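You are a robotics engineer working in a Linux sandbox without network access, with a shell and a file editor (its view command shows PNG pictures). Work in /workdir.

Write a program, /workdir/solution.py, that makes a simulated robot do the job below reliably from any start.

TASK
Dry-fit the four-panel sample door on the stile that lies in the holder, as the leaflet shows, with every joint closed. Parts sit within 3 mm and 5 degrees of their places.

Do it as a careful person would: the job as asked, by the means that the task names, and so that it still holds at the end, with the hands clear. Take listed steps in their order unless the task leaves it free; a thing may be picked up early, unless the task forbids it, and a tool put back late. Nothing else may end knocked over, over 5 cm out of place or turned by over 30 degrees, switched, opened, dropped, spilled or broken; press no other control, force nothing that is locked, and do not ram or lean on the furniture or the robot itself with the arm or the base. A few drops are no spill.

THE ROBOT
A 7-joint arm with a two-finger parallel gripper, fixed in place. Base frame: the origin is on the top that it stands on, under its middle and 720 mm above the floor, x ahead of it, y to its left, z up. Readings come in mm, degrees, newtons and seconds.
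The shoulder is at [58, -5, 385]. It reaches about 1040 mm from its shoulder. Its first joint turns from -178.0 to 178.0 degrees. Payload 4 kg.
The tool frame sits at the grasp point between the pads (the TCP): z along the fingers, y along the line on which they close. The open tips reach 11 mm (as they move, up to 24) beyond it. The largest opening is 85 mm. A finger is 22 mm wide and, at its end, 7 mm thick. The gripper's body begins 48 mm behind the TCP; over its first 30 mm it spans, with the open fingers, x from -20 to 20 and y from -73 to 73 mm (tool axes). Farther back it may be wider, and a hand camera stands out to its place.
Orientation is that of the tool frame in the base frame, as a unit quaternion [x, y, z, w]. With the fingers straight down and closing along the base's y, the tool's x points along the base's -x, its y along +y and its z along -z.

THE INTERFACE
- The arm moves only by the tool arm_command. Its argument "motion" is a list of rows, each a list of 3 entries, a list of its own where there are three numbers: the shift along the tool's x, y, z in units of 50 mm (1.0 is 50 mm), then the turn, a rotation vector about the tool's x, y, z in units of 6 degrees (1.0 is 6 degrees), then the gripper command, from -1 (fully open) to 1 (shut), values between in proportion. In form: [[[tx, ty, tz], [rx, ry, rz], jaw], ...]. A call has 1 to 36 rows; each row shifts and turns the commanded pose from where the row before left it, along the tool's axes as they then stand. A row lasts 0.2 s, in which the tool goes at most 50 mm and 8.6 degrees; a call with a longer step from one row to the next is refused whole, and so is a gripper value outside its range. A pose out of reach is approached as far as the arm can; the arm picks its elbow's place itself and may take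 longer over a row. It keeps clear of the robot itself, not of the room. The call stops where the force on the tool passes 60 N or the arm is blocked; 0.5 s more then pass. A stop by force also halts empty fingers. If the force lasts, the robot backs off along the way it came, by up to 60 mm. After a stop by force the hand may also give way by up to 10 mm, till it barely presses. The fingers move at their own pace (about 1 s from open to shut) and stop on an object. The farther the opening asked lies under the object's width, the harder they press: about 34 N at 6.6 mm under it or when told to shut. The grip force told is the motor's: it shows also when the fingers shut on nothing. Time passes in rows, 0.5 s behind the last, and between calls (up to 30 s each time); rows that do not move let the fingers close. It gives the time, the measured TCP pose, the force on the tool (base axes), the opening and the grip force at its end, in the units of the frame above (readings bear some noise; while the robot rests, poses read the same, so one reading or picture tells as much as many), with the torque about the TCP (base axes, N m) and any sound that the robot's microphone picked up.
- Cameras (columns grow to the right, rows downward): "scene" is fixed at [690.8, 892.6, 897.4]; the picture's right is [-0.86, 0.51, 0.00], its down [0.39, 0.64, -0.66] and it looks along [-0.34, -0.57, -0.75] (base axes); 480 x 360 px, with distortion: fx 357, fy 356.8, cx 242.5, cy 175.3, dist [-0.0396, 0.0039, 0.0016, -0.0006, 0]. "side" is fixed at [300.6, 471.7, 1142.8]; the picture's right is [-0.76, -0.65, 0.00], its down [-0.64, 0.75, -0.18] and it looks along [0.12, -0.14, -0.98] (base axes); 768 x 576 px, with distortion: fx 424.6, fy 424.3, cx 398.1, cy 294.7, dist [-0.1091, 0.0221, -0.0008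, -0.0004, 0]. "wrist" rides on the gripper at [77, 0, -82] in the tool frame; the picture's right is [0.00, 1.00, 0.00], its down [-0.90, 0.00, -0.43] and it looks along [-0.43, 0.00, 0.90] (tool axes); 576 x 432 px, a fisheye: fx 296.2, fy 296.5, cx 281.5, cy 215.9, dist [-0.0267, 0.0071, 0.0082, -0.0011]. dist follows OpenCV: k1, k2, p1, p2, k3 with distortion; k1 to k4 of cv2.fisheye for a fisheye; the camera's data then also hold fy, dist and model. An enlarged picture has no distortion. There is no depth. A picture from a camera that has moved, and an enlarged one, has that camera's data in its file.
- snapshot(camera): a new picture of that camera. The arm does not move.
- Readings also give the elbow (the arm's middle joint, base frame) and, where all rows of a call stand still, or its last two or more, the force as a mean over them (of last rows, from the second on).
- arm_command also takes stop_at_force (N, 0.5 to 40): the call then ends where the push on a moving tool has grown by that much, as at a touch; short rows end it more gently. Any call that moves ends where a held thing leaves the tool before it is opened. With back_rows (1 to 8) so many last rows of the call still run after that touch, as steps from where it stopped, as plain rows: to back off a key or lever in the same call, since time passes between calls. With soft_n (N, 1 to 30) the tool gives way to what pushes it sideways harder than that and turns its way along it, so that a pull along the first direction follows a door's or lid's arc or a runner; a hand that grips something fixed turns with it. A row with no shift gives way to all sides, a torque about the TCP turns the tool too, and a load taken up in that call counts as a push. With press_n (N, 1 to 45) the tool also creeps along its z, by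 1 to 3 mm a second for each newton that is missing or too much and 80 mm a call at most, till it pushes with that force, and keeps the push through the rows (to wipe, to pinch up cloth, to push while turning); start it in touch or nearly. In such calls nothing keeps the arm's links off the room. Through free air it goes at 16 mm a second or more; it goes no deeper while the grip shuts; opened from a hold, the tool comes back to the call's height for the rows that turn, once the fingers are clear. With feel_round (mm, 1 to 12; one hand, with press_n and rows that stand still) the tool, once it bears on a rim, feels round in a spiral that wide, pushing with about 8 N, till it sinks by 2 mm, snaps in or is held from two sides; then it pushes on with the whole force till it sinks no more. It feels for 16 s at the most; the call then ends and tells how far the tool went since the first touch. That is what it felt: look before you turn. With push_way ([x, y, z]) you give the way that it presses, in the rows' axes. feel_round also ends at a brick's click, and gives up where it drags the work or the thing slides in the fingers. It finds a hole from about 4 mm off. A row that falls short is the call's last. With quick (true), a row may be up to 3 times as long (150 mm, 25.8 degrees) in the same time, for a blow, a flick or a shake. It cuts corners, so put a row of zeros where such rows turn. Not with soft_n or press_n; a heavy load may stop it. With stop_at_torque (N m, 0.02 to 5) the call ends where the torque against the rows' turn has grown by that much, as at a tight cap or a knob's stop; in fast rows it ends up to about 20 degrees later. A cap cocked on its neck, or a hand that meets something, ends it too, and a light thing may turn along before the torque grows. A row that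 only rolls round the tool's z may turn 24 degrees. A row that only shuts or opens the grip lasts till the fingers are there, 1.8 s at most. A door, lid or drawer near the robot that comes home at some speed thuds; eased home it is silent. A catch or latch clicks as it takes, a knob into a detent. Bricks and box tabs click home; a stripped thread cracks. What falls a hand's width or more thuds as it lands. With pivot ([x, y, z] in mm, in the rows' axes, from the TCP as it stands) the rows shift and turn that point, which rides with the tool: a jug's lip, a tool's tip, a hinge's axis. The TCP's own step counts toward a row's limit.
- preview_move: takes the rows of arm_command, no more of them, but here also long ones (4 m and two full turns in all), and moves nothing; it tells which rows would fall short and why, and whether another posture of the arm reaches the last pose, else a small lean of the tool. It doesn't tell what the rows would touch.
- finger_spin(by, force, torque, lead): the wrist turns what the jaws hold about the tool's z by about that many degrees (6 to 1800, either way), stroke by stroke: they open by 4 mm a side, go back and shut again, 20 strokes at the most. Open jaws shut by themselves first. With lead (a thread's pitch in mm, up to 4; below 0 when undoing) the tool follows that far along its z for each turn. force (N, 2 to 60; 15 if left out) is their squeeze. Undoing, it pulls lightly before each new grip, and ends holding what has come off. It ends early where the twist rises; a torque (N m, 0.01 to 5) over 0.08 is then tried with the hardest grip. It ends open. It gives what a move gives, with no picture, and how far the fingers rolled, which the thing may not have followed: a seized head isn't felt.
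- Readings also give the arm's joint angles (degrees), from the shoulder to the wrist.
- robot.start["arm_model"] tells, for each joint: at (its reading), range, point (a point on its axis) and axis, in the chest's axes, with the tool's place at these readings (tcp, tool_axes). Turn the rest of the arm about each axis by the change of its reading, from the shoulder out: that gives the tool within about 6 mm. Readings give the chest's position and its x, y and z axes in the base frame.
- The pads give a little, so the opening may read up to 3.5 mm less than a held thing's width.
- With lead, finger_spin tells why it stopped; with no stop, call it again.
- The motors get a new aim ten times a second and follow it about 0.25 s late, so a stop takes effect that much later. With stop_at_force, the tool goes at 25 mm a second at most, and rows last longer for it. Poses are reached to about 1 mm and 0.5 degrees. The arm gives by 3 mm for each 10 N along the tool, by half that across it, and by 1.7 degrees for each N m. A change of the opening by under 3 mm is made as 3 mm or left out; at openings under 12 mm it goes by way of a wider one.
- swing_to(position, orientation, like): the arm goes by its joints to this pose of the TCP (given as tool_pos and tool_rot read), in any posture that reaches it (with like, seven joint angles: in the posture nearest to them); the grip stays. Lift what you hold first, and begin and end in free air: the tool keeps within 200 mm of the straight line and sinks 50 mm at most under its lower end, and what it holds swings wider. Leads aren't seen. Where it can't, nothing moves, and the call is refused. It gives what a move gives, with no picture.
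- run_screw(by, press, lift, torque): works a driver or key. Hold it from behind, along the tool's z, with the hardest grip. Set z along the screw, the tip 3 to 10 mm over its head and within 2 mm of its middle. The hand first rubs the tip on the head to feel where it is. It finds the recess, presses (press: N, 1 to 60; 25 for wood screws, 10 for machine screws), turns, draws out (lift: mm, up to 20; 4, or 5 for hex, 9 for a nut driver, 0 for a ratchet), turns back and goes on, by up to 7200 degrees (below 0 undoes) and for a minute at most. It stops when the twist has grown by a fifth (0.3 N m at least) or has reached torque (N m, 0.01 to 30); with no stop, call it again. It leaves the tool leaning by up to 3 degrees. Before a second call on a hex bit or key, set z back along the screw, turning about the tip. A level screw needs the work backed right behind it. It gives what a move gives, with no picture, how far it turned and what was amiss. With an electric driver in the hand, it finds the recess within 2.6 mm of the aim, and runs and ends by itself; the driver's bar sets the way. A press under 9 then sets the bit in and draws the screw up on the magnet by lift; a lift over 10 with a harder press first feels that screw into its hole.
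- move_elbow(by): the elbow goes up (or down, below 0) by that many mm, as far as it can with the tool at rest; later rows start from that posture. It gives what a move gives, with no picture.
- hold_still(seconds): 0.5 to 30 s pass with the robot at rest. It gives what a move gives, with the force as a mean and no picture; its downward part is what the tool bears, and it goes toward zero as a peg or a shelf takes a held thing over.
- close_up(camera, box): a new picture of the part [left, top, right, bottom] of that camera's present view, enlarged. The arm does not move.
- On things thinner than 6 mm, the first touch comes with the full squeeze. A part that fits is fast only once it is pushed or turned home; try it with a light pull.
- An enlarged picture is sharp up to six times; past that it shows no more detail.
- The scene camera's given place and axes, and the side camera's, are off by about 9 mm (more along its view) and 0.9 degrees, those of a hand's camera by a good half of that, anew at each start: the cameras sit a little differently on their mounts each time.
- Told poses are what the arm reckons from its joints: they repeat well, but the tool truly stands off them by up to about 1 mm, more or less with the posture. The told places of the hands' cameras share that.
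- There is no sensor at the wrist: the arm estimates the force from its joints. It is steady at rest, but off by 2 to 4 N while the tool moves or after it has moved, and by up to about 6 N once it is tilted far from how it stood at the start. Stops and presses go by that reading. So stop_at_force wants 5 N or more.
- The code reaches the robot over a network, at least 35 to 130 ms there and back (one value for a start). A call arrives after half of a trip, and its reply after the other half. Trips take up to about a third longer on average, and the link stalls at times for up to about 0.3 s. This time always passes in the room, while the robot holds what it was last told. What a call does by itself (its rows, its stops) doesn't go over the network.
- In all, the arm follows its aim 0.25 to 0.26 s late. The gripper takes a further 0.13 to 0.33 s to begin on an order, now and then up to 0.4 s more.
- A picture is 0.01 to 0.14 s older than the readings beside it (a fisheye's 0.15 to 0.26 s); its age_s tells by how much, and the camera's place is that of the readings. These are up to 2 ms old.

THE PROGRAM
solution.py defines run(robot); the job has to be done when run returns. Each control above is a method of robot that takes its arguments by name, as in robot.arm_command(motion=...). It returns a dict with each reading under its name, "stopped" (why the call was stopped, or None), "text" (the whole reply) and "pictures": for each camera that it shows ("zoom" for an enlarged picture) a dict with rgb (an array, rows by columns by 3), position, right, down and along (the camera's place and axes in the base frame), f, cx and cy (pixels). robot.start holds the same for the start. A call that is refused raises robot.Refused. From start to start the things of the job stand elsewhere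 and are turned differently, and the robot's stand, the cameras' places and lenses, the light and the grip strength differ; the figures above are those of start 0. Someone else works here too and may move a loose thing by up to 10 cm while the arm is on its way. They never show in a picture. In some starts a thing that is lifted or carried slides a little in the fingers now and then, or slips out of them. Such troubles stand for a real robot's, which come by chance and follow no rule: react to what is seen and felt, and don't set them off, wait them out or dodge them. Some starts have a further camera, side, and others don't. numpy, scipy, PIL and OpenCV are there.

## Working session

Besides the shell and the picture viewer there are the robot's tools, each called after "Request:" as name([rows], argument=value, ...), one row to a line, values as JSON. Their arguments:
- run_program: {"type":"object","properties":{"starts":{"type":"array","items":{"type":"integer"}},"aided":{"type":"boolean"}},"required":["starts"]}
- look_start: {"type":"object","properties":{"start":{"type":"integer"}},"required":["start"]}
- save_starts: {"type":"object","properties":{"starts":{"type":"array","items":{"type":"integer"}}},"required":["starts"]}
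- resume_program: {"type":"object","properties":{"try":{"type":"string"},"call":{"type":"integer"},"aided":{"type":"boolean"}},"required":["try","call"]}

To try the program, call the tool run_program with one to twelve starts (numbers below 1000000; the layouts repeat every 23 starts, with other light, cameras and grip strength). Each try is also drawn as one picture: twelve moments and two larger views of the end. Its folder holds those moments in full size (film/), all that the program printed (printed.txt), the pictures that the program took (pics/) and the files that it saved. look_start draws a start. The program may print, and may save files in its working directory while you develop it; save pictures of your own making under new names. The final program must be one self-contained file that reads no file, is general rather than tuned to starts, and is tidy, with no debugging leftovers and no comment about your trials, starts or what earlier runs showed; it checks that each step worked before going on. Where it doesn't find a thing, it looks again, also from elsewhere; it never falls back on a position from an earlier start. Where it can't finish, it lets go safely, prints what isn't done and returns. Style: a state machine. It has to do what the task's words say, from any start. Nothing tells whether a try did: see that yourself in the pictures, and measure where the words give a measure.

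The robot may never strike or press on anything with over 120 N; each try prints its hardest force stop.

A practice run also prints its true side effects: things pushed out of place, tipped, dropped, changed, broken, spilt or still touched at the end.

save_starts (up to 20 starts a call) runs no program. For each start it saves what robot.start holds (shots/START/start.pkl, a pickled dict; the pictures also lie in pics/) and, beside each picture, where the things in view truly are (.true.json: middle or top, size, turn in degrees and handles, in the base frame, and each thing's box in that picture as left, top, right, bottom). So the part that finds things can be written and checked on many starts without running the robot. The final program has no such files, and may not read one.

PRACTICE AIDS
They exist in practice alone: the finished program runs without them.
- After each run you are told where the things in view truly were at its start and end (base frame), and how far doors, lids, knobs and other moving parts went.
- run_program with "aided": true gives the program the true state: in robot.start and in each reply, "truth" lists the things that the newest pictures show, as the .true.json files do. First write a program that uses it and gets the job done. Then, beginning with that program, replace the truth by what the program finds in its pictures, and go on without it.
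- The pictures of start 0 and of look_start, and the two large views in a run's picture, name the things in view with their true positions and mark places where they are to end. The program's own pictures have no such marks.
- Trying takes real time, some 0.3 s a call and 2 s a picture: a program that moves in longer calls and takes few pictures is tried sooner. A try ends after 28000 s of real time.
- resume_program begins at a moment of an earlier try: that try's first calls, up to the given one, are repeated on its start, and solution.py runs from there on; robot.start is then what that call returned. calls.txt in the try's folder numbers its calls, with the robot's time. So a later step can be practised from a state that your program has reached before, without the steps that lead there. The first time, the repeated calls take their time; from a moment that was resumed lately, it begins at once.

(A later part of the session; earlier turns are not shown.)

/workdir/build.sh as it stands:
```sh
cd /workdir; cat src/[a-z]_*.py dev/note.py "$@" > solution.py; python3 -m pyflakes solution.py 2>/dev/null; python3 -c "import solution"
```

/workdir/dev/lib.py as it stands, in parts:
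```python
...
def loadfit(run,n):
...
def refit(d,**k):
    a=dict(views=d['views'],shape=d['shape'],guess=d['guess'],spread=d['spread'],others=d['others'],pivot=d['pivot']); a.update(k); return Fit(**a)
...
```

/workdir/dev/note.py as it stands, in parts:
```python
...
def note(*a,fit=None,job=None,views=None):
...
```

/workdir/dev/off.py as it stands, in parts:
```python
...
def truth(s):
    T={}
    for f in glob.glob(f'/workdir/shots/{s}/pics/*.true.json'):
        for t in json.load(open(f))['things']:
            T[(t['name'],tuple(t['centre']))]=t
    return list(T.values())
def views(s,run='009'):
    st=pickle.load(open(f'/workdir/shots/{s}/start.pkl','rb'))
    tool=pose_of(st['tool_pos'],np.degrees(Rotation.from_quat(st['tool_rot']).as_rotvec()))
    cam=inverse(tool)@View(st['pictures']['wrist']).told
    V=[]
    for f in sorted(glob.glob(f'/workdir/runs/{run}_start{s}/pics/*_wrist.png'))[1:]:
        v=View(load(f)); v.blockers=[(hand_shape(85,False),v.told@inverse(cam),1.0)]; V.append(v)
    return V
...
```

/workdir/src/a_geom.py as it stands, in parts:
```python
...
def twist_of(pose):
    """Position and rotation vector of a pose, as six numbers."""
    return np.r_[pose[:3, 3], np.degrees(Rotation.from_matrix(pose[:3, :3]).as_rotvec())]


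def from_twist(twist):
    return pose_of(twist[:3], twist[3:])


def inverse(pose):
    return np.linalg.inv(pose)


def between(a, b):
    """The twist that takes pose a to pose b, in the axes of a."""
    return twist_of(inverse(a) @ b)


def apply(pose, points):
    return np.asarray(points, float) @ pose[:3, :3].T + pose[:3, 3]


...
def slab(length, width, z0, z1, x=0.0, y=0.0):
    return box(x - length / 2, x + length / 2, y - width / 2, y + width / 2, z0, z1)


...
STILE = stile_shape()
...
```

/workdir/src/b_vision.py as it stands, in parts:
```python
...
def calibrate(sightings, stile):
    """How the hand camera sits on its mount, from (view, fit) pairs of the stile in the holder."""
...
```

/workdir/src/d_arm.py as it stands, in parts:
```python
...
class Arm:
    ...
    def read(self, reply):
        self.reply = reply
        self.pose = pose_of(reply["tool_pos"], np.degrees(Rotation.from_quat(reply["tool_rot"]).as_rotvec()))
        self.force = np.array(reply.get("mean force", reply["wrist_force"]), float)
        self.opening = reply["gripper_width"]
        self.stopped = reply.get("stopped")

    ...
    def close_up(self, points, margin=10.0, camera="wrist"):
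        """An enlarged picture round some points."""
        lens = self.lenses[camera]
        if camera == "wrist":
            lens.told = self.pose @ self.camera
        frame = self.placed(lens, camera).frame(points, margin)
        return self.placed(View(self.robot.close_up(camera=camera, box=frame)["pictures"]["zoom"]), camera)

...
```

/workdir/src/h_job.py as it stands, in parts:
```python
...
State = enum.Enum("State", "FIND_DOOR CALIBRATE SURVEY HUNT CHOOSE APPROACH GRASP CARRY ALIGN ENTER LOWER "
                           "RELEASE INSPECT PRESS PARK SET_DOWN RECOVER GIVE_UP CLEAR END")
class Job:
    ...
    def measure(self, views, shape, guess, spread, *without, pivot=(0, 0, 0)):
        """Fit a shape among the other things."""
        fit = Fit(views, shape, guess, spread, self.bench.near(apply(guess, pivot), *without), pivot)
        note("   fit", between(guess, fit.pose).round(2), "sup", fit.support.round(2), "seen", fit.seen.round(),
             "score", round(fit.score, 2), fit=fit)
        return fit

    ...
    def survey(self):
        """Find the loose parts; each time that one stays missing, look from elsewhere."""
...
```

```bash
cd /workdir && cat src/h_job.py; cat dev/note.py
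```

```text
# ----------------------------------------------------------------------------
# The job
# ----------------------------------------------------------------------------

State = enum.Enum("State", "FIND_DOOR CALIBRATE SURVEY HUNT CHOOSE APPROACH GRASP CARRY ALIGN ENTER LOWER "
                           "RELEASE INSPECT PRESS PARK SET_DOWN RECOVER GIVE_UP CLEAR END")


class Job:
    """The state machine: each state is the method of that name and returns the next state."""

    HAND_HEIGHT = 245.0     # of the empty hand over the bench while it travels
    CARRY_HEIGHT = 65.0     # least height of a carried part
    HOVER = 22.0            # of a part over its first opening
    OPEN_JOINT = 1.8        # a joint that gapes by more is pressed home
    NUDGES = ((0, 0), (0, 0), (0, 1), (0, -1), (0.9, 0), (-0.9, 0),     # offsets along and across the door to try,
              (0, 0), (0, 1.8), (0, -1.8), (2, 0), (-2, 0))             # in turn, where a part does not go in
    LOOKOUTS = ((0, -40), (-90, 110), (80, -130), (40, 40))
    MOST_TRIES = 30

    def __init__(self, robot):
        self.robot = robot
        self.arm = Arm(robot)
        self.bench = Bench()
        self.part = self.plan = self.steering = None
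        self.tries = collections.Counter()

    def run(self):
        state = State.FIND_DOOR
        while state is not State.END:
            if self.count(state) > self.MOST_TRIES and state not in (State.GIVE_UP, State.CLEAR):
                state = State.GIVE_UP
            note("==", state.name, self.part.name if self.part else "", self.arm.reply["t"], self.arm.reply["joint angles"])
            try:
                state = getattr(self, state.name.lower())()
            except (Trouble, self.robot.Refused) as trouble:
                print(f"{state.name}: {trouble}")
                state = {State.GIVE_UP: State.CLEAR, State.CLEAR: State.END}.get(state, State.RECOVER)
        left = ", ".join(part.name for part in self.bench.loose())
        print(f"Not done, still to fit: {left}." if left else "The door is fitted, with every joint closed.")

    def count(self, event):
        """How often this has now happened with the present part."""
        self.tries[event, self.part] += 1
        return self.tries[event, self.part]

    def carrying(self):
        return self.part is not None and self.part.held is not None

    # -- getting about and looking

    def hand_points(self):
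        return hand_shape(round(self.arm.opening)).points

    def travel(self, goal, step=30.0):
        """Go up, over everything on the way and down to the goal; a carried part stays as low as it can."""
        arm, body = self.arm, self.hand_points()
        arm.anchors = {}
        if self.carrying():
            relief, floor = Relief(self.bench.things(self.part)), self.CARRY_HEIGHT
            body = np.vstack([body, apply(self.part.held, self.part.shape.points)])
            way = [arm.aim] + arm.way_to(at_height(goal, arm.aim[2, 3]), 0.8 * step, 5.5)
        else:
            relief, floor = Relief(self.bench.things()), self.HAND_HEIGHT
            way = [arm.aim] + arm.way_to(goal, 0.9 * step, 7.5)
        heights = np.array([tool[2, 3] + relief.lift(apply(tool, body), floor) for tool in way])
        heights = np.maximum(heights, np.r_[heights[1:], 0])
        heights = np.maximum.accumulate(heights) if self.carrying() else np.maximum(heights, np.r_[0, heights[:-1]])
        arm.move(*map(at_height, way, heights), goal, step=step, turn=8)
        arm.raise_elbow()

    def look_from(self, *tools):
        """Go to the first of these poses that is well within reach, and stay over the things there."""
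        relief = Relief(self.bench.things())
        tools = [raised(tool, relief.lift(apply(tool, self.hand_points()))) for tool in tools]
        tool = max(tools, key=lambda tool: min(self.arm.room(tool), 10))
        if self.arm.room(tool) < 0:
            return False
        self.travel(tool, step=45)
        return True

    def overlook(self, points):
        """Pictures of the bench round some points, from high up."""
        arm, views = self.arm, []
        for point in points:
            yaws = [arm.bearing(point) + turn for turn in (0, -45, 45, -90, 90)]
            if self.look_from(*(arm.looking_at(apply(spin(z=yaw), (40, 0, 0)) + (*point[:2], 0), yaw, lean, 500, 25 - lean)
                                for yaw in yaws for lean in (12, 20, 28, 2, -8))):
                views.append(arm.snapshot())
        return views

    def look_round(self, point, radius):
        """Enlarged pictures of a place from all the sides that the arm can get to."""
        arm, views = self.arm, []
        for turn, leans in ((-90, (-3, 8, 18)), (0, (-3, 8, 18)), (0, (35, 25)), (90, (-3, 8, 18))):
            yaw = arm.bearing(point) + turn
            if self.look_from(*(arm.looking_at(point, yaw, lean, 370, 8 + max(lean - 20, 0)) for lean in leans)):
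                views.append(arm.close_up(point + radius * np.vstack([np.eye(3), -np.eye(3)])))
        return views

    def measure(self, views, shape, guess, spread, *without, pivot=(0, 0, 0)):
        """Fit a shape among the other things."""
        fit = Fit(views, shape, guess, spread, self.bench.near(apply(guess, pivot), *without), pivot)
        note("   fit", between(guess, fit.pose).round(2), "sup", fit.support.round(2), "seen", fit.seen.round(),
             "score", round(fit.score, 2), fit=fit)
        return fit

    def anchor(self, camera, views, shape, pose, spread, *without, pivot):
        """Shift a camera, till the hand next travels, so that it shows a thing where that is taken to be."""
        for view in views if self.carrying() else ():
            view.blockers.append((self.part.shape, view.hand @ self.part.held, 0.6))
        fit = self.measure(views, shape, pose, spread, self.part, *without, pivot=pivot)
        if fit.score < 0.6 or fit.count < 30:
            return False
        self.arm.anchors[camera] = pose @ inverse(fit.pose)
        for view in views:
            view.pose = self.arm.anchors[camera] @ view.pose
        return True

    # -- finding things

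    def find_door(self):
        """Look for the holder in the fixed picture, or else all round with the hand camera."""
        if self.count("door") == 1:
            views = [self.arm.snapshot("scene")]
        else:
            views = self.overlook([apply(spin(z=yaw), (420, 0, 0)) for yaw in (-60, -20, 20, 60)])
        for _, holder in Survey(views).candidates(HOLDER_OUTLINE, 3):
            views = self.overlook([apply(holder, (x, 0, 0)) for x in (-120, 120)])
            if self.bench.find_door(views, holder[:3, 3]):
                return State.CALIBRATE
        return State.FIND_DOOR if self.tries["door", None] < 3 else State.GIVE_UP

    def calibrate(self):
        """Find how the hand camera sits, and the door's exact place, from six views of its ends."""
        arm, bench = self.arm, self.bench
        sightings = []
        for x, turn, lean, distance in ((180, -80, 10, 230), (180, 0, 25, 420), (180, 80, 10, 330),
                                        (-170, 80, 10, 330), (-170, 0, -15, 420), (-170, -80, 10, 330)):
            point = apply(bench.door, (x, 0, 20))
            yaw = arm.bearing(point) + turn
            if self.look_from(*(arm.looking_at(point, yaw, lean + extra, distance) for extra in (0, -12, 12, -24))):
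                view = arm.close_up(apply(bench.door, slab(120, 30, 0, 20, x)))
                fit = self.measure([view], STILE, bench.door, (5, 5, 5, 0.8, 0.8, 0.8), STILE, pivot=(x, 0, 20))
                sightings += [(view, fit)] * (fit.score > 0.6)
        if len(sightings) >= 4:
            mount, door, worst = calibrate(sightings, bench.door)
            note("mount", twist_of(mount).round(2), "door", twist_of(door).round(2), worst)
            if worst < 10:
                arm.mounts["wrist"], bench.door, bench.calibrated = mount, door, True
                return State.SURVEY
        return State.FIND_DOOR

    def survey(self):
        """Find the loose parts; each time that one stays missing, look from elsewhere."""
        x, y = self.LOOKOUTS[(self.tries[State.SURVEY, self.part] - 1) % len(self.LOOKOUTS)]
        views = self.overlook([apply(self.bench.door, (x + along, y, 0)) for along in (-380, -170, 0, 170, 380)])
        note("survey", job=self, views=views)
        self.bench.find_loose_parts(views)
        note([(p.name, None if p.pose is None else twist_of(p.pose).round(1).tolist()) for p in self.bench.loose()])
        if "scene" not in self.arm.mounts:
            self.calibrate_scene()
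        return State.HUNT if any(part.pose is None for part in self.bench.loose()) else State.CHOOSE

    def calibrate_scene(self):
        """Find how the fixed camera sits, from the things that the hand camera has found."""
        arm, door = self.arm, self.bench.door
        things, view = assembly(self.bench.things(ROBOT_PLATE, LEAFLET), 4.0), arm.snapshot("scene")
        eye = view.told[:3, 3]
        fit = Fit([view], things, np.eye(4), (9, 9, 9, 0.9, 0.9, 0.9), pivot=eye)
        note("scene coarse", fit.score, fit.count)
        views = [arm.close_up(apply(fit.pose @ door, slab(220, 200, -30, 60, x, -30)), 0, "scene")
                 for x in (-330, -110, 110, 330)]
        for spread in (5, 3):
            fit = Fit(views, things, fit.pose, np.repeat((spread, spread / 15), 3), pivot=eye)
        note("scene", twist_of(inverse(view.told) @ inverse(fit.pose) @ view.told), fit.score, fit.count)
        if fit.score > 0.65:
            arm.mounts["scene"] = inverse(view.told) @ inverse(fit.pose) @ view.told

    def hunt(self):
        """Find the parts that have fallen, wherever and however they lie."""
        bench = self.bench
        missing = [part for part in bench.loose() if part.pose is None]
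        for part in sorted(missing, key=lambda part: -part.shape.high.prod()):
            for guess in bench.guess_fallen(part, bench.survey, 1):
                views = self.look_round(guess[:3, 3], part.shape.high.max() + 45)
                note("hunt", part.name, twist_of(guess).round(), job=self, views=views)
                guesses = bench.guess_fallen(part, Survey(views + bench.survey.views, guess[:3, 3], 450), 3)
                fit = bench.fit_fallen(part, views, guesses) if views and guesses else None
                if fit and fit.score > 0.65:
                    note("found", twist_of(fit.pose).round(1), fit.score, fit.support.round(2), fit=fit)
                    part.pose, part.astray = bench.along_door(fit.pose) if part.kind == "stile" else fit.pose, True
        return State.CHOOSE

    def choose(self):
        """Take up the next part in the leaflet's order: within a step, first what lies astray."""
        loose = self.bench.loose()
        if not loose:
            return State.CLEAR
        due = [part for part in loose if part.step == loose[0].step]
        if any(part.pose is None for part in due):
            return State.SURVEY if self.count("missing") < 2 * len(self.LOOKOUTS) else State.GIVE_UP
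        self.part = max(due, key=lambda part: (part.astray, part.seat[0, 3] * (part.kind == "rail")))
        return State.APPROACH

    def not_there(self):
        """The part is not where it was thought to be."""
        self.part.pose = None
        self.part.astray |= self.count("not there") > 2
        return State.SURVEY

    # -- picking up

    def approach(self):
        """Plan a grip, and look at the part from over it."""
        part, arm = self.part, self.arm
        self.plan = plan = Planner(arm, self.bench, part).plan()
        if plan is None:
            print(f"No grip on the {part.name} is within reach.")
            return self.not_there() if self.count("no grip") < 3 else State.GIVE_UP
        part.pose = plan.source
        note("plan", round(plan.cost, 1), twist_of(plan.grip.pose).round(), plan.grip.axis, "aside", plan.aside, "short", plan.short,
             plan.place.kind, twist_of(plan.place.target).round(), "tilts", tilt_of(part.pose @ plan.grip.pose), tilt_of(plan.place.target @ plan.grip.pose))
        arm.set_jaw(opening_for(plan.grip, plan.aside))
        tool = part.pose @ plan.grip.pose
        above = raised(tool, {"rail": 75, "stile": 335}.get(part.kind, 150))
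        if part.kind != "rail" and tilt_of(tool) < 31:
            above = shift(*(0.7 * (part.pose[:3, 3] - apply(above, HAND_CAMERA))[:2])) @ above
        if not self.look_from(above, raised(tool, 150), raised(tool, 70)):
            raise Trouble("the part is out of reach")
        view = arm.close_up(apply(part.pose, part.shape.points), 14)
        fit = self.measure([view], part.shape, part.pose, self.spread_of_rest((3, 3, 1.5, 0.7, 0.3, 1.5)), part)
        if fit.score < 0.6 or fit.support[:3][fit.seen[:3] > 6].min(initial=1) < 0.4:
            return self.not_there()
        part.pose = fit.pose
        if part.kind == "rail" and len(part.twins) == 2 and not part.astray and groove_evidence(fit) < 0:
            part.pose = fit.pose @ spin(z=180)
            return State.APPROACH
        return State.GRASP

    def spread_of_rest(self, upright):
        """How far off the part's pose may be; given for a part that stands upright."""
        if self.part.astray:
            return np.repeat(0.6 * np.reshape(upright, (2, 3)).max(1), 3)
        return upright

    def grasp(self):
        """Look once more from near by, take the part and lift it."""
        part, arm, plan = self.part, self.arm, self.plan
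        offset = plan.grip.pose @ shift(y=plan.aside)
        near = withdrawn(part.pose @ offset, 60)
        arm.move(at_height(near, max(arm.aim[2, 3], near[2, 3])), near)
        view = arm.close_up(apply(part.pose, part.shape.points))
        fit = self.measure([view], part.shape, part.pose, self.spread_of_rest((1, 1, 0.7, 0.3, 0.2, 0.5)), part)
        if fit.score < 0.6:
            return self.not_there()
        part.pose = fit.pose
        tool = part.pose @ offset
        arm.follow([withdrawn(tool, 50), tool], step=10, stop_at_force=Steering.TOUCH)
        if norm(between(tool, arm.pose)[:3]) > 5:
            raise Trouble("the hand met something on its way down")
        arm.follow([raised(arm.aim, 1.5)] * bool(arm.stopped), rest=0)
        arm.grip(0)
        note("opening", arm.opening, "force", arm.force, "off", between(tool, arm.pose).round(2))
        if not plan.grip.holds(arm.opening):
            raise Trouble("the grip missed")
        part.held = shift(y=plan.aside) @ inverse(arm.pose) @ part.pose
        if not self.look_in_hand(1.0 if part.astray else 0.3):
            part.held = None
            raise Trouble("the part is not in the fingers as it should be")
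        arm.move(raised(arm.aim, 35), step=5, stop_at_force=20)
        return State.CARRY

    def look_in_hand(self, slide=1.0):
        """Find how the part sits in the fingers, where it may have slid or swung; False if it doesn't show."""
        part, arm, grip = self.part, self.arm, self.plan.grip
        view = arm.close_up(apply(arm.pose @ part.held, part.shape.points), 18)
        tool = view.hand
        closing, plumb = np.eye(3)[grip.axis], np.abs((tool @ part.held)[2, :3])
        spread = np.r_[np.maximum(2 - 0.8 * closing, 4 * plumb), 2.5 * closing + (1 - closing) * (0.7 - 0.3 * plumb)]
        spread = np.minimum(spread, np.maximum(slide * spread, (1.2, 1.2, 1.2, 0.6, 0.6, 0.6)))
        pivot = apply(inverse(part.held), (0, 0, 5))
        for swing, sag in ((0, 0), (0, 10), (7, 4), (-7, 4), (15, 4), (-15, 4), (0, 20), (25, 4), (-25, 4)):
            guess = raised(tool @ shift(z=5) @ spin(y=swing) @ shift(z=-5) @ part.held, -sag)
            fit = self.measure([view], part.shape, guess, spread, part, pivot=pivot)
            if fit.score > 0.72:
                if "scene" in arm.anchors:
                    both = self.measure([view] + self.scene_views(fit.pose), part.shape, fit.pose,
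                                        (1.5, 1, 1.5, 0.7, 1, 0.4), part)
                    fit = both if both.score > 0.72 else fit
                part.pose, part.held = fit.pose, inverse(tool) @ fit.pose
                note("   in hand", twist_of(grip.pose @ part.held).round(2))
                return True
        return False

    def scene_views(self, pose, below=0.0):
        """Enlarged pictures from the fixed camera of the part in some pose, and of what is round and below it."""
        corners = apply(pose, self.part.shape.corners() * 1.1)
        halves = [corners[:4], corners[4:]] if self.part.kind == "stile" else [corners]
        return [self.arm.close_up(np.vstack([half, half - (0, 0, below)]), 6, "scene") for half in halves]

    # -- carrying and fitting

    def gates(self):
        """The heights over its place at which the part has to find an opening."""
        return {"seat": self.part.gates, "slot": [SLOT_TOP - SLOT_FLOOR], "spot": []}[self.plan.place.kind]

    def clear_height(self):
        return self.part.clear if self.plan.place.kind == "seat" else sum(self.gates())

    def hover(self):
        """The tool pose that holds the part a little above all that is at its place."""
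        return raised(self.plan.place.target, self.clear_height() + self.HOVER) @ inverse(self.part.held)

    def carry(self):
        self.travel(self.hover())
        return State.ALIGN

    def rail_views(self):
        """Pictures of the tops of the rails: the one ahead of the hand, or for the top stile all three."""
        part, arm, hover = self.part, self.arm, self.hover()
        camera, views = hover @ arm.camera, []
        rails = sorted(self.bench.rails(), key=lambda rail: norm(rail.pose[:2, 3] - camera[:2, 3]))
        if part.kind != "stile":
            rails = [max((rail for rail in rails if abs(rail.seat[0, 3] - part.seat[0, 3]) < 120),
                         key=lambda rail: (rail.pose[:3, 3] - hover[:3, 3]) @ hover[:3, 0])]
        for rail in rails:
            if part.kind == "stile":
                top = apply(rail.pose, (0, 0, 80))
                rays = [camera[:3, :3] @ (side * 0.4, -0.12, 1) for side in (-1, 1)]
                tools = [shift(*(top - camera[:3, 3] - ray * (top[2] - camera[2, 3]) / ray[2])) @ hover
                         for ray in rays]
                arm.move(max(tools, key=lambda tool: min(arm.room(tool), 10)), rest=2)
            views.append(arm.close_up(apply(rail.pose, slab(RAIL_WIDTH[rail.size], THICK, 50, 94))))
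        if part.kind == "stile":
            arm.move(hover)
        return views

    def sight_place(self):
        """Set both cameras right on what the part is to go into; False if neither shows it."""
        part, arm, bench, place = self.part, self.arm, self.bench, self.plan.place
        mouth = place.site[:3, 3] + (0, 0, self.gates()[0])
        if place.kind == "slot":
            shape, pose, same = STAND, bench.fixtures[STAND], [STAND]
            views = [arm.close_up(apply(place.site, slab(150, 130, -12, 8)))]
        elif part.kind == "rail":
            shape, pose, same = STILE, bench.door, [STILE]
            views = [arm.close_up(mouth + apply(spin(z=yaw_of(pose)), slab(RAIL_WIDTH[part.size] + 50, THICK, -10, 10)))]
        else:
            shape, pose, same, views = RAIL_TOPS, bench.door, bench.rails(), self.rail_views()
        yaw = 0.7 if place.kind == "slot" else 0.3 if part.kind == "stile" else 0.05
        spread, pivot = (1.5, 1.5, 0.6, 0.1, 0.05, yaw), apply(inverse(pose), mouth)
        self.anchor("wrist", views, shape, pose, spread, *same, pivot=pivot)
        if "scene" in arm.mounts:
            views = self.scene_views(raised(place.target, self.gates()[0] + 25), 55)
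            self.anchor("scene", views, shape, pose, spread, *same, pivot=pivot)
        return bool(arm.anchors)

    def align(self):
        """See the part and its place with the hand turned as it now is, and square the part up over it."""
        part, place = self.part, self.plan.place
        self.arm.anchors = {}
        if not self.look_in_hand():
            return State.SET_DOWN
        if place.kind != "spot":
            if self.sight_place():
                self.look_in_hand()
            elif self.count("unseen") > 3:
                return State.SET_DOWN
        nudge = self.NUDGES[self.tries["blocked", part] % len(self.NUDGES)]
        self.steering = Steering(self.arm, part, self.plan.grip, place, nudge)
        self.steering.square_up(self.clear_height() + 12)
        return State.ENTER

    def enter(self):
        """Ease the part through its openings; where it is held up, lift it and start anew."""
        steering = self.steering
        for gate in self.gates():
            entered = steering.ease_in(gate)
            if entered and self.part.kind != "rail":
                self.look_in_hand(0.5)
                entered = steering.higher_end() < gate - (1.0 if "scene" in self.arm.anchors else 0.0)
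                note("   higher end", round(steering.higher_end() - gate, 2), steering.misfit())
            if not entered:
                note("BLOCKED at", steering.misfit().round(2), gate, self.arm.force)
                self.arm.follow([raised(self.arm.aim, self.clear_height() + self.HOVER - steering.height())], step=4)
                return State.ALIGN if self.count("blocked") % len(self.NUDGES) else State.PARK
        return State.LOWER

    def lower(self):
        self.steering.aside *= self.part.tenoned
        self.steering.lower(self.plan.short, 12 if self.plan.place.kind == "seat" else 7)
        return State.RELEASE

    def let_go(self):
        arm = self.arm
        arm.follow([at_height(arm.aim, arm.pose[2, 3])], rest=0)
        arm.grip(min(self.plan.grip.width + 16, Arm.FULL_OPENING))
        self.part.pose, self.part.held = arm.pose @ self.part.held, None
        self.part.astray = True
        arm.move(withdrawn(arm.aim, 60), step=10)

    def release(self):
        self.let_go()
        return State.INSPECT if self.plan.place.kind == "seat" else State.CHOOSE

    # -- checking

    def find_in_door(self):
        """The pose of the part at or over its seat, if it shows there."""
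        part, arm, bench = self.part, self.arm, self.bench
        seat = part.pose = bench.door @ part.seat
        shape, same = (STILE, [STILE]) if part.kind == "rail" else (FRAME, [STILE, *bench.rails()])
        region = np.vstack([apply(seat, part.shape.corners() * 1.2), apply(bench.door, [(part.seat[0, 3], 0, 10)])])
        views = []
        for sides, leans in (((90, -90, 0, 180), (20, 10, 30)), ((-90, 90), (-30, -20, -8)), ((-55, -125), (-30, -8))):
            if not self.look_from(*(arm.looking_at(seat[:3, 3], yaw_of(seat) + side, lean, 300, 5)
                                    for side in sides for lean in leans)):
                continue
            shots = {"wrist": [arm.close_up(region)]}
            if "scene" in arm.mounts:
                shots["scene"] = self.scene_views(seat, 25)
            for camera, new in shots.items():
                if self.anchor(camera, new, shape, bench.door, (1, 1, 0.7, 0.1, 0.05, 0.05), *same, pivot=part.seat[:3, 3]):
                    views += new
            best = None
            for rise in np.arange(0, part.clear + 6, 12) if len(views) > 1 else ():
                fit = self.measure(views, part.shape, raised(seat, rise), (1, 0.7, 4, 0.4, 1, 0.3), part)
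                best = fit if best is None or fit.score > best.score else best
                if best.score > 0.85:
                    break
            if best and best.score > 0.75 and best.covariance[2, 2] < 0.1:
                return best.pose
        return None

    def inspect(self):
        """See that the part is home; else press it there, take it anew or go looking for it."""
        part = self.part
        part.pose, seat = self.find_in_door(), self.bench.door @ part.seat
        if part.pose is None:
            return State.SURVEY
        ends = apply(inverse(seat) @ part.pose, [(side * part.shape.high[0], 0, 0) for side in (-1, 1)])
        gap, presses = ends[:, 2].max(), self.tries[State.PRESS, part]
        note("gap", ends[:, 2].round(2))
        if gap < self.OPEN_JOINT + min(0.4 * presses, 1.0):
            part.fitted, part.pose = True, self.bench.door @ part.seat
            return State.CHOOSE
        if gap < part.gates[-1] - 2 and self.count("open joint") % 4:
            return State.PRESS
        return State.APPROACH

    def press(self):
        """Push the part home with the shut fingers, toward the end that stands higher."""
        part, arm = self.part, self.arm
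        half, _, top = part.shape.high
        point = apply(part.pose, (np.clip(part.pose[2, 0] * half, -0.6, 0.6) * half * (part.kind != "rail"), 0, top))
        gap = point[2] - (self.bench.door @ part.seat)[2, 3] - top
        planner = Planner(arm, self.bench, part)
        tools = [shift(*point) @ hand_down(yaw_of(self.bench.door) + side, lean) @ shift(z=-finger_reach(0))
                 for lean in (0, 12, 24, -12) for side in (0, 180, 90, -90)]
        tool = next((tool for tool in tools if planner.within_reach(tool)
                     and clearance(hand_shape(0), raised(tool, -gap), planner.things) > 3), None)
        if tool is None:
            return State.APPROACH
        arm.set_jaw(0)
        self.travel(raised(tool, 15))
        arm.follow([raised(tool, -gap - 12)], step=5, stop_at_force=25)
        arm.move(raised(arm.aim, 40), step=10)
        return State.INSPECT

    # -- when something goes wrong

    def park(self):
        """Put a part that will not go in down somewhere, so as to take it anew."""
        part, grip = self.part, self.plan.grip
        plan = Planner(self.arm, self.bench, part).parking(Grip(0, inverse(part.held), grip.axis, grip.width))
        self.plan = plan or self.plan
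        return State.CARRY

    def set_down(self):
        """Lower the part, turned as it is, onto the barest spot within reach, and let go."""
        part, arm = self.part, self.arm
        corners = apply(arm.aim @ part.held, part.shape.corners())
        reach = (corners.max(0) - corners.min(0)) / 2
        for _, site in sorted(self.bench.free_spots((*[norm(reach[:2]) / 2] * 2, 0)), key=lambda spot: spot[0]):
            tool = shift(*(site[:3, 3] - corners.mean(0) + (0, 0, reach[2]))) @ arm.aim
            if arm.room(tool, raised(tool, 250)) > 2 and clearance(hand_shape(85), tool, self.bench.things(part)) > 5:
                self.travel(raised(tool, 45))
                break
        arm.follow([at_height(arm.aim, 0)], step=5, stop_at_force=8)
        self.let_go()
        part.pose = None
        return State.SURVEY

    def recover(self):
        """Back off; carry on if the part is still in the fingers, else see where things now are."""
        part, arm = self.part, self.arm
        arm.wait(1.5)
        if self.carrying() and self.plan.grip.holds(arm.opening):
            arm.follow([raised(arm.aim, 25)], step=5, stop_at_force=25)
            return State.CARRY if self.count("hitch") % 4 else State.SET_DOWN
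        over_seat = self.carrying() and norm((self.bench.door @ part.seat - arm.pose @ part.held)[:2, 3]) < 25
        if self.carrying():
            part.pose, part.held, part.astray = None, None, True
        if self.plan is not None:
            arm.grip(opening_for(self.plan.grip, self.plan.aside))
        arm.follow([withdrawn(arm.aim, 40)], step=10)
        arm.follow([raised(arm.aim, Relief(self.bench.things()).lift(apply(arm.aim, self.hand_points()), 300))])
        arm.unwind()
        if not self.bench.calibrated:
            return State.FIND_DOOR
        return State.INSPECT if over_seat else State.SURVEY

    def give_up(self):
        if self.carrying():
            self.set_down()
        return State.CLEAR

    def clear(self):
        """Take the hand well clear of the door."""
        arm = self.arm
        arm.move(raised(arm.aim, Relief(self.bench.things()).lift(apply(arm.aim, self.hand_points()), 300)))
        return State.END


def run(robot):
    Job(robot).run()


import pickle
_n=[0]
np.set_printoptions(precision=2,suppress=True,linewidth=200)
def _shape(s):
    for k,v in globals().items():
        if v is s: return k
        if isinstance(v,dict) and k.isupper():
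            for kk,vv in v.items():
                if vv is s: return '%s[%r]'%(k,kk)
    return s.solids
def _view(v):
    d={k:x for k,x in v.__dict__.items() if k not in('rgb','blurred','unblocked','blockers')}
    d['jpg']=cv2.imencode('.jpg',v.rgb.astype(np.uint8),[1,96])[1]
    d['blockers']=[(_shape(s),p,m) for s,p,m in v.blockers]
    return d
def note(*a,fit=None,job=None,views=None):
    if job is not None:
        _n[0]+=1; a=a+('#%d'%_n[0],); b=job.bench
        with open('job%03d.pkl'%_n[0],'wb') as f:
            pickle.dump(dict(views=[_view(v) for v in views],door=b.door,mount=job.arm.mounts,fixtures={_shape(k):v for k,v in b.fixtures.items()},
                parts=[(p.pose,p.astray,p.fitted) for p in b.parts],reply={k:v for k,v in job.arm.reply.items() if k!='pictures'}),f)
    if fit is not None:
        _n[0]+=1; a=a+('#%d'%_n[0],)
        with open('fit%03d.pkl'%_n[0],'wb') as f:
            pickle.dump(dict(views=[_view(v) for v in fit.views],shape=_shape(fit.shape),guess=fit.guess,pose=fit.pose,basis=fit.basis,
                         others=[(_shape(s),p) for s,p in fit.others]),f)
    with open('log.txt','a') as f: print(*a,file=f)
```

View /workdir/start0/pics/000_scene.png

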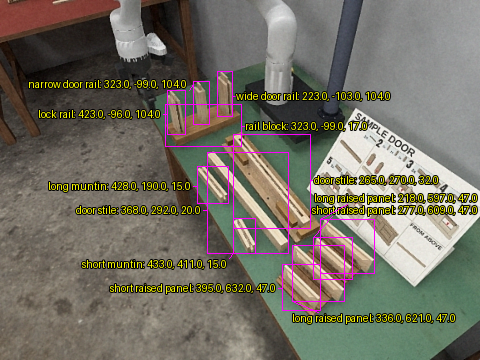

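```bash
cd /workdir && cat dev/lib.py dev/off.py dev/t22.py dev/sum.sh; nproc; ls runs/023_start2 | head -20; ls runs/023_start2/film
```

```text
import sys,json,glob,os,time,pickle
import numpy as np, cv2
from PIL import Image
np.set_printoptions(precision=2,suppress=True,linewidth=170)
for f in sorted(glob.glob('/workdir/src/[a-z]_*.py')): exec(compile(open(f).read(),f,'exec'),globals())
def load(path):
    path=path.replace('.png','')
    d=json.load(open(path+'.json')); d['rgb']=np.array(Image.open(path+'.png').convert('RGB')); return d
def draw(view,items,name=None,scale=1):
    im=cv2.resize(view.rgb.astype(np.uint8),None,fx=scale,fy=scale,interpolation=cv2.INTER_CUBIC)
    for k,(shape,pose) in enumerate(items):
        p=Probe(view,shape,pose,[o for j,o in enumerate(items) if j!=k],4)
        if not len(p.index): continue
        off,w=p.match(np.zeros(6),1.0)
        for uv,ww in zip(p.pixels,w):
            cv2.circle(im,tuple(np.rint((uv+.5)*scale-.5).astype(int)),1,(0,0,255) if ww>0.2 else (255,0,0),-1)
    if name: Image.fromarray(im).save(name)
    return im
def mont(ims,cols,name='/tmp/a.png'):
    h=max(m.shape[0] for m in ims);w=max(m.shape[1] for m in ims)
    W=np.zeros((h*((len(ims)+cols-1)//cols),w*cols,3),np.uint8)
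    for i,m in enumerate(ims): W[(i//cols)*h:(i//cols)*h+m.shape[0],(i%cols)*w:(i%cols)*w+m.shape[1]]=m
    Image.fromarray(W).save(name)
def lines(view,shape,pose,others=()):
    p=Probe(view,shape,pose,others,9); off,w=p.match(np.zeros(6),4.0)
    for l in np.unique(shape.lines[p.index]):
        m=(shape.lines[p.index]==l)&(w>0.25)
        if m.sum()<2: continue
        P=shape.points[p.index][m]; t=shape.tangents[p.index][m][0]; s=p.slopes[m,:3].mean(0)
        print('  pt',P.mean(0),'t',t.argmax(),'n',m.sum(),'px %.2f'%np.median(off[m]),'slope',s,'mm',np.where(np.abs(s)>0.4*np.abs(s).max(),np.median(off[m])/np.where(np.abs(s)>1e-6,s,1),np.nan),'w %.2f'%w[m].mean())
def note(*a): print(*a)
def _sh(s): return eval(s) if isinstance(s,str) else Shape(s,spacing=6.0)
def loadfit(run,n):
    d=pickle.load(open(glob.glob('/workdir/runs/%s*/fit%03d.pkl'%(run,n))[0],'rb'))
    vs=[]
    for x in d['views']:
        v=View.__new__(View); v.__dict__.update(x); v.rgb=cv2.imdecode(x['jpg'],1).astype(np.float32); v.blurred={}; v.unblocked=None
        v.blockers=[(_sh(s),p,m) for s,p,m in x['blockers']]; vs.append(v)
    d['views']=vs; d['shape']=_sh(d['shape']); d['others']=[(_sh(s),p) for s,p in d['others']]
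    B=d['basis']; d['spread']=np.diag(B).copy()
    K=np.degrees(B[:3,3:])/np.maximum(d['spread'][3:],1e-9); d['pivot']=np.array([K[2,1],K[0,2],K[1,0]])
    return d
def refit(d,**k):
    a=dict(views=d['views'],shape=d['shape'],guess=d['guess'],spread=d['spread'],others=d['others'],pivot=d['pivot']); a.update(k); return Fit(**a)
def drawfit(d,pose=None):
    ims=[]
    for view in d['views']:
        im=view.rgb.astype(np.uint8).copy()
        p=Probe(view,d['shape'],d['pose'] if pose is None else pose,d['others'],4)
        if len(p.index):
            off,w=p.match(np.zeros(6),1.0)
            for uv,ww in zip(p.pixels,w): cv2.circle(im,tuple(np.rint(uv).astype(int)),1,(0,0,255) if ww>0.2 else (255,0,0),-1)
        ims.append(im)
    return ims
exec(open('/workdir/dev/lib.py').read())
def truth(s):
    T={}
    for f in glob.glob(f'/workdir/shots/{s}/pics/*.true.json'):
        for t in json.load(open(f))['things']:
            T[(t['name'],tuple(t['centre']))]=t
    return list(T.values())
def views(s,run='009'):
    st=pickle.load(open(f'/workdir/shots/{s}/start.pkl','rb'))
    tool=pose_of(st['tool_pos'],np.degrees(Rotation.from_quat(st['tool_rot']).as_rotvec()))
    cam=inverse(tool)@View(st['pictures']['wrist']).told
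    V=[]
    for f in sorted(glob.glob(f'/workdir/runs/{run}_start{s}/pics/*_wrist.png'))[1:]:
        v=View(load(f)); v.blockers=[(hand_shape(85,False),v.told@inverse(cam),1.0)]; V.append(v)
    return V
def note(*a,**k): pass
class R: pass
def offline(s):
    r=R(); r.start=pickle.load(open(f'/workdir/shots/{s}/start.pkl','rb')); arm=Arm(r)
    V=views(s); T=truth(s); b=Bench()
    d=[t for t in T if t['name']=='door stile' and t['tilt']==0][0]
    b.door=shift(*d['centre'])@spin(z=d['yaw'])
    t0=time.time(); b.find_loose_parts(V); 
    return arm,b,T,time.time()-t0

def _views(L):
    vs=[]
    for x in L:
        v=View.__new__(View); v.__dict__.update(x); v.rgb=cv2.imdecode(x['jpg'],1).astype(np.float32); v.blurred={}; v.unblocked=None
        v.blockers=[(_sh(s),p,m) for s,p,m in x['blockers']]; vs.append(v)
    return vs
def loadjob(run,n=None):
    f=sorted(glob.glob('/workdir/runs/%s/job%s.pkl'%(run,'*' if n is None else '%03d'%n)))[0]
    d=pickle.load(open(f,'rb')); s=int(run.split('start')[1])%23
    r=R(); r.start=pickle.load(open(f'/workdir/shots/{s if s<12 else 0}/start.pkl','rb')); arm=Arm(r); arm.mounts=d['mount'] if isinstance(d['mount'],dict) else {'wrist':d['mount']}
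    b=Bench(); b.door=d['door']; b.fixtures={_sh(k):v for k,v in d['fixtures'].items()}
    for p,(pose,a,f) in zip(b.parts,d['parts']): p.pose,p.astray,p.fitted=pose,a,f
    return arm,b,_views(d['views'])
exec(open('/workdir/dev/off.py').read())
arm,b,V=loadjob(sys.argv[1],int(sys.argv[2]))
mont([v.rgb.astype(np.uint8) for v in V],int(sys.argv[3]) if len(sys.argv)>3 else 4)
for d in /workdir/runs/$1*; do echo "#### $d"; grep -n "BLOCKED\|== RECOVER\|== GIVE\|== PRESS\|== SURVEY\|== HUNT\|== PARK\|== SET_DOWN\|^found\|^hunt" $d/log.txt | cut -c1-150; grep -h "^gap" $d/log.txt | tr -d '\n' | sed 's/gap//g'; echo;  cat $d/printed.txt | cut -c1-200; done
2
calls.txt
film
film.png
fit001.pkl
fit002.pkl
fit003.pkl
fit004.pkl
fit005.pkl
fit006.pkl
fit007.pkl
fit008.pkl
fit009.pkl
fit010.pkl
fit011.pkl
fit012.pkl
fit013.pkl
fit014.pkl
fit015.pkl
fit016.pkl
fit017.pkl
00_0s.png
01_36s.png
02_67s.png
03_112s.png
04_142s.png
05_208s.png
06_276s.png
07_393s.png
08_490s.png
09_691s.png
10_808s.png
11_920s.png
```

```bash
cd /workdir && cat > dev/t30.py <<'E'
exec(open('/workdir/dev/off.py').read())
def calibrate2(sightings, stile):
    arm_error = np.diag([0.35, 0.35, 0.35, 0.05, 0.05, 0.05]) ** 2
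    seen = [(view.told, inverse(view.pose) @ fit.pose,
             np.linalg.cholesky(inverse(fit.covariance + arm_error)).T) for view, fit in sightings]
    spread = np.array([4, 4, 6, 0.6, 0.6, 0.6, 30, 30, 0.4, 0.08, 0.05, 5])
    def errors(x):
        mount, pose = from_twist(x[:6]), stile @ from_twist(x[6:])
        return np.concatenate([w @ between(pose, told @ mount @ relative)
                               for told, relative, w in seen] + [x / spread])
    best = least_squares(errors, np.zeros(12), loss="soft_l1", f_scale=2.0)
    best = least_squares(errors, best.x, loss="cauchy", f_scale=2.0)
    return from_twist(best.x[:6]), stile @ from_twist(best.x[6:]), np.abs(best.fun[:-12]).reshape(-1,6).max(1)
for run,firsts in (('023_start2',(1,7,13,19,25,31)),('023_start0',(1,))):
  for f in firsts:
    D=[loadfit(run,n) for n in range(f,f+6)]
    S=[(d['views'][0],refit(d)) for d in D]
    door=D[0]['guess']
    m,door,w=calibrate2(S,door); print(twist_of(m),twist_of(door),w)
    S=[]
    for d in D:
        v=d['views'][0]; v.pose=v.told@m
        S.append((v,refit(d,guess=door,spread=(1.2,1.2,1.2,.2,.2,.2))))
    m,door,w=calibrate2(S,door); print('   ',twist_of(m),twist_of(door),w,[round(f.score,2) for v,f in S])
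E
python3 dev/t30.py; python3 - <<'E'
exec(open('/workdir/dev/off.py').read())
print([ (t['centre'],t['yaw']) for t in truth(2) if t['name']=='door stile'])
E
```

```text
[  4.07   1.6  -10.84   0.56  -0.14   0.1 ] [307.16 -67.89  32.02  -0.     0.    44.88] [1.44 1.02 2.86 1.25 1.93 1.46]
    [  4.02   1.76 -11.09   0.58  -0.13   0.1 ] [307.16 -67.89  32.02  -0.     0.01  44.88] [1.25 1.   2.84 1.11 1.56 1.47] [1.0, 1.0, 1.0, 1.0, 1.0, 1.0]
[  4.43   1.03 -10.33   0.42  -0.09   0.19] [306.63 -68.18  31.93  -0.01   0.    44.81] [ 4.79  0.71  0.81  1.18  1.4  13.91]
    [  4.2    0.97 -10.65   0.45  -0.07   0.16] [306.89 -68.03  31.9   -0.01   0.    44.84] [4.48 0.67 1.11 0.65 0.67 1.73] [0.99, 1.0, 1.0, 1.0, 1.0, 1.0]
[  3.19   0.21 -10.31   0.3    0.04   0.15] [306.32 -67.99  31.87  -0.     0.02  44.87] [ 0.84  0.89  0.73  0.85  2.47 13.99]
    [  3.16   0.06 -10.6    0.32   0.04   0.14] [306.64 -67.8   31.79  -0.     0.04  44.88] [1.68 1.05 1.19 0.64 1.31 1.23] [1.0, 1.0, 1.0, 1.0, 1.0, 0.99]
[  4.01   0.8  -10.59   0.44  -0.06   0.12] [306.82 -68.07  31.93  -0.    -0.    44.88] [ 0.97  0.76  0.82  0.96  0.77 14.76]
    [  3.92   0.8  -10.89   0.47  -0.06   0.1 ] [307.03 -67.95  31.9    0.     0.    44.89] [0.93 0.69 1.24 0.85 0.33 1.1 ] [1.0, 1.0, 1.0, 1.0, 1.0, 1.0]
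[  3.54   0.65 -10.65   0.39   0.01   0.15] [306.8  -67.94  32.02   0.     0.01  44.85] [0.96 0.62 1.38 0.78 1.   1.35]
    [  3.54   0.79 -10.88   0.41   0.01   0.14] [306.81 -67.93  32.04   0.01   0.01  44.85] [0.86 0.56 1.38 0.71 0.92 1.28] [1.0, 1.0, 1.0, 1.0, 1.0, 1.0]
[  3.87   0.36 -10.39   0.37   0.03   0.2 ] [306.72 -68.03  31.97   0.01   0.01  44.76] [1.15 1.04 0.67 1.13 0.89 1.67]
    [  3.85   0.49 -10.58   0.39   0.03   0.2 ] [306.72 -68.03  31.93   0.03   0.01  44.76] [1.22 0.94 0.58 1.04 0.59 1.62] [1.0, 1.0, 0.99, 1.0, 1.0, 1.0]
[-7.32  2.54 -6.63  0.23  0.28  0.04] [265.75 270.63  31.99   0.01  -0.01  90.01] [0.99 1.19 0.95 0.58 0.39 1.11]
    [-7.38  2.64 -6.79  0.24  0.29  0.04] [265.75 270.64  31.98   0.02  -0.01  90.01] [0.93 1.09 0.65 0.57 0.37 1.08] [1.0, 1.0, 1.0, 1.0, 1.0, 0.99]
[([365.0, -146.0, 20.0], 47.0), ([308.0, -67.0, 32.0], 45.0)]
```

```bash
cd /workdir && python3 - <<'E'
import re
p='src/b_vision.py'; s=open(p).read()
i=s.index('def calibrate(')
s=s[:i]+'''def calibrate(fits, stile):
    """How the hand camera sits on its mount, where the stile is, and how many of its fits agree with both."""
    arm_error = np.diag([0.35, 0.35, 0.35, 0.05, 0.05, 0.05]) ** 2
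    seen = [(fit.views[0].told, inverse(fit.views[0].pose) @ fit.pose,
             np.linalg.cholesky(inverse(fit.covariance + arm_error)).T) for fit in fits]
    spread = np.array([4, 4, 6, 0.6, 0.6, 0.6, 30, 30, 0.4, 0.08, 0.05, 5])

    def errors(x):
        mount, pose = from_twist(x[:6]), stile @ from_twist(x[6:])
        return np.concatenate([w @ between(pose, told @ mount @ relative)
                               for told, relative, w in seen] + [x / spread])

    x = np.zeros(12)
    for loss in ("soft_l1", "cauchy"):
        x = least_squares(errors, x, loss=loss, f_scale=2.0).x
    misses = np.abs(errors(x)[:-len(x)]).reshape(-1, 6).max(1)
    return from_twist(x[:6]), stile @ from_twist(x[6:]), int((misses < 6).sum())
'''
open(p,'w').write(s)
p='src/h_job.py'; s=open(p).read()
a=s.index('                view = arm.close_up(apply(bench.door, slab(120, 30, 0, 20, x)))'); b=s.index('    def survey(self):')
s=s[:a]+'''                sightings.append((arm.close_up(apply(bench.door, slab(120, 30, 0, 20, x))), (x, 0, 20)))
        mount, door = np.eye(4), bench.door
        for spread in ((5, 0.8), (1.2, 0.2)):
            for view, _ in sightings:
                view.pose = view.told @ mount
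            fits = [self.measure([view], STILE, door, np.repeat(spread, 3), STILE, pivot=pivot)
                    for view, pivot in sightings]
            mount, door, agreeing = calibrate([fit for fit in fits if fit.score > 0.6], bench.door)
            note("mount", twist_of(mount).round(2), "door", twist_of(door).round(2), agreeing)
        if agreeing < 4:
            return State.FIND_DOOR
        arm.mounts["wrist"], bench.door, bench.calibrated = mount, door, True
        return State.SURVEY

'''+s[b:]
open(p,'w').write(s)
E
grep -n "^==\|^elbow" runs/023_start2/log.txt | sed -n 13,200p | cut -c1-170 | awk 'NR<=130' | grep -v "ALIGN\|LOWER\|RELEASE\|ENTER"
```

```text
48:== CALIBRATE  245.3 [3.8, 2.4, 0.1, 100.2, 0.4, 85.3, -0.3]
56:== SURVEY  267.8 [-36.3, 4.2, 42.6, 133.5, -6.1, 44.4, -53.6]
68:== CHOOSE  288.2 [7.2, 27.4, -17.0, 73.5, 9.6, 68.6, -6.9]
69:== APPROACH narrow rail (step 2) 288.2 [7.2, 27.4, -17.0, 73.5, 9.6, 68.6, -6.9]
73:== GRASP narrow rail (step 2) 305.1 [-63.2, 20.9, 26.4, 122.4, 6.3, 50.4, 47.0]
78:== CARRY narrow rail (step 2) 314.6 [-64.5, 26.6, 25.0, 125.7, 4.7, 41.2, 47.2]
103:== INSPECT narrow rail (step 2) 341.3 [3.3, 30.3, 6.1, 102.7, -16.9, 61.8, -33.6]
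110:== CHOOSE narrow rail (step 2) 354.0 [-9.5, 45.7, 8.8, 68.9, -19.8, 93.0, -24.7]
111:== APPROACH lock rail (step 2) 354.0 [-9.5, 45.7, 8.8, 68.9, -19.8, 93.0, -24.7]
114:== GRASP lock rail (step 2) 358.9 [-55.8, 34.6, 20.7, 101.9, 5.8, 68.3, 35.1]
119:== CARRY lock rail (step 2) 368.4 [-56.3, 38.8, 20.0, 104.2, 5.0, 61.5, 34.2]
144:== INSPECT lock rail (step 2) 393.1 [-19.7, 26.9, 10.7, 115.3, -12.1, 66.2, -7.1]
149:== CHOOSE lock rail (step 2) 399.4 [-41.7, 6.9, -20.2, 117.3, -1.5, 65.4, 156.9]
150:== APPROACH wide rail (step 2) 399.4 [-41.7, 6.9, -20.2, 117.3, -1.5, 65.4, 156.9]
154:== GRASP wide rail (step 2) 406.4 [-66.9, 21.0, 29.3, 129.9, 18.6, 48.1, 43.7]
159:== CARRY wide rail (step 2) 416.1 [-69.7, 28.0, 26.7, 132.4, 18.8, 38.9, 41.9]
183:== INSPECT wide rail (step 2) 439.1 [-39.5, 25.9, 16.0, 117.9, -1.8, 64.8, 11.2]
190:== CHOOSE wide rail (step 2) 447.0 [-35.4, 36.7, 23.7, 89.6, -6.9, 85.8, 15.6]
191:== APPROACH short panel (step 3) 447.0 [-35.4, 36.7, 23.7, 89.6, -6.9, 85.8, 15.6]
194:== GRASP short panel (step 3) 453.2 [41.3, 59.6, 36.7, 52.2, -19.8, 86.5, -133.7]
199:== CARRY short panel (step 3) 463.5 [42.2, 62.7, 36.0, 70.2, -23.1, 67.3, -128.0]
229:== INSPECT short panel (step 3) 496.5 [19.3, 24.3, 52.6, 141.4, -8.0, 28.2, -96.6]
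234:== CHOOSE short panel (step 3) 502.9 [-25.3, 6.0, 51.1, 134.5, -26.6, 55.3, 139.3]
235:== APPROACH long panel (step 3) 502.9 [-25.3, 6.0, 51.1, 134.5, -26.6, 55.3, 139.3]
237:elbow 41.425982507848744 [40.7, 60.4, 18.0, 46.8, 0.9, 100.4, -147.4] None [-0.35 -0.22  0.52  0.09  0.38  0.29]
239:== GRASP long panel (step 3) 514.6 [40.7, 60.4, 18.0, 46.8, 0.9, 100.4, -147.4]
244:== CARRY long panel (step 3) 524.8 [40.6, 65.2, 17.3, 63.5, -0.1, 79.4, -148.8]
294:== INSPECT long panel (step 3) 574.1 [28.0, 40.4, 24.3, 115.8, 4.1, 51.0, -144.2]
295:elbow 25.418701685174028 [-29.8, 27.3, -20.0, 102.7, -2.6, 68.1, 146.6] None [ 0.46 -0.24  0.03 -0.04  0.24 -0.08]
300:== CHOOSE long panel (step 3) 585.4 [-29.8, 27.3, -20.0, 102.7, -2.6, 68.1, 146.6]
301:== APPROACH short muntin (step 4) 585.4 [-29.8, 27.3, -20.0, 102.7, -2.6, 68.1, 146.6]
303:elbow 53.99957636855788 [10.7, 47.9, 19.7, 80.7, -4.0, 63.7, -130.4] None [ 0.46 -0.28 -0.23  0.04  0.15  0.01]
305:== GRASP short muntin (step 4) 598.7 [10.7, 47.9, 19.7, 80.7, -4.0, 63.7, -130.4]
310:== CARRY short muntin (step 4) 608.7 [7.1, 56.1, 18.6, 91.1, -6.4, 44.8, -127.3]
311:elbow 180.01013087252454 [-80.9, 50.8, -103.3, 132.4, 50.7, 88.1, 174.5] None [-0.05  0.4  -0.21  0.13  0.19  0.36]
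346:== INSPECT short muntin (step 4) 652.5 [-73.1, 63.6, -95.5, 139.1, 63.4, 88.1, 161.6]
347:elbow 136.13463506232824 [-115.0, 12.5, -33.2, 124.4, -19.1, 64.8, 137.4] None [ 0.59 -0.15 -0.2  -0.08  0.17 -0.2 ]
354:== CHOOSE short muntin (step 4) 666.6 [-38.6, 35.2, 4.0, 89.5, -3.5, 85.2, -1.5]
355:== APPROACH long muntin (step 4) 666.6 [-38.6, 35.2, 4.0, 89.5, -3.5, 85.2, -1.5]
358:== GRASP long muntin (step 4) 672.7 [-32.9, 30.8, 16.2, 116.6, -32.5, 39.9, -58.1]
363:== CARRY long muntin (step 4) 682.9 [-51.0, 47.4, 8.1, 116.2, -42.2, 26.5, -34.9]
402:== INSPECT long muntin (step 4) 723.4 [-1.8, 28.6, -15.1, 117.1, 20.2, 46.6, 17.1]
409:== CHOOSE long muntin (step 4) 733.9 [-18.7, 40.0, 6.9, 80.4, -14.6, 88.5, -16.4]
410:== APPROACH short panel (step 5) 733.9 [-18.7, 40.0, 6.9, 80.4, -14.6, 88.5, -16.4]
413:== GRASP short panel (step 5) 738.8 [22.1, 55.4, 23.8, 55.2, -30.9, 67.3, -117.9]
418:== CARRY short panel (step 5) 748.7 [17.2, 57.2, 19.3, 75.1, -35.1, 47.7, -103.3]
449:== INSPECT short panel (step 5) 783.1 [-11.9, 8.2, 6.1, 133.9, 13.2, 44.2, 52.9]
454:== CHOOSE short panel (step 5) 786.0 [-59.3, 5.2, 29.8, 121.6, -24.4, 77.1, 144.7]
455:== APPROACH long panel (step 5) 786.0 [-59.3, 5.2, 29.8, 121.6, -24.4, 77.1, 144.7]
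458:== GRASP long panel (step 5) 790.9 [17.0, 48.4, -1.1, 68.0, 10.7, 72.2, 38.9]
463:== CARRY long panel (step 5) 801.0 [20.8, 64.1, -1.5, 56.1, 9.9, 69.6, 34.9]
489:== INSPECT long panel (step 5) 826.1 [9.1, 19.4, 2.8, 117.6, 9.1, 52.4, 32.4]
494:== CHOOSE long panel (step 5) 829.9 [-25.9, 20.1, -14.6, 94.8, -6.0, 82.2, 147.8]
495:== APPROACH top stile (step 6) 829.9 [-25.9, 20.1, -14.6, 94.8, -6.0, 82.2, 147.8]
498:== GRASP top stile (step 6) 839.8 [22.4, 17.2, 38.0, 99.2, 7.2, 76.4, -120.1]
503:== CARRY top stile (step 6) 850.8 [9.4, 50.6, 27.0, 119.3, -9.1, 24.8, -114.2]
548:== INSPECT top stile (step 6) 900.0 [36.1, 15.4, 42.0, 121.1, 6.0, 60.0, -132.9]
552:elbow 29.371018649267285 [-17.2, 32.5, 23.4, 78.4, -14.6, 101.7, -3.6] None [-0.03  0.13  0.02 -0.32  0.    0.02]
557:== CHOOSE top stile (step 6) 917.7 [-17.2, 32.5, 23.4, 78.4, -14.6, 101.7, -3.6]
558:== CLEAR top stile (step 6) 917.7 [-17.2, 32.5, 23.4, 78.4, -14.6, 101.7, -3.6]
```

```bash
cd /workdir && sh build.sh
```

```text
(no output)
```

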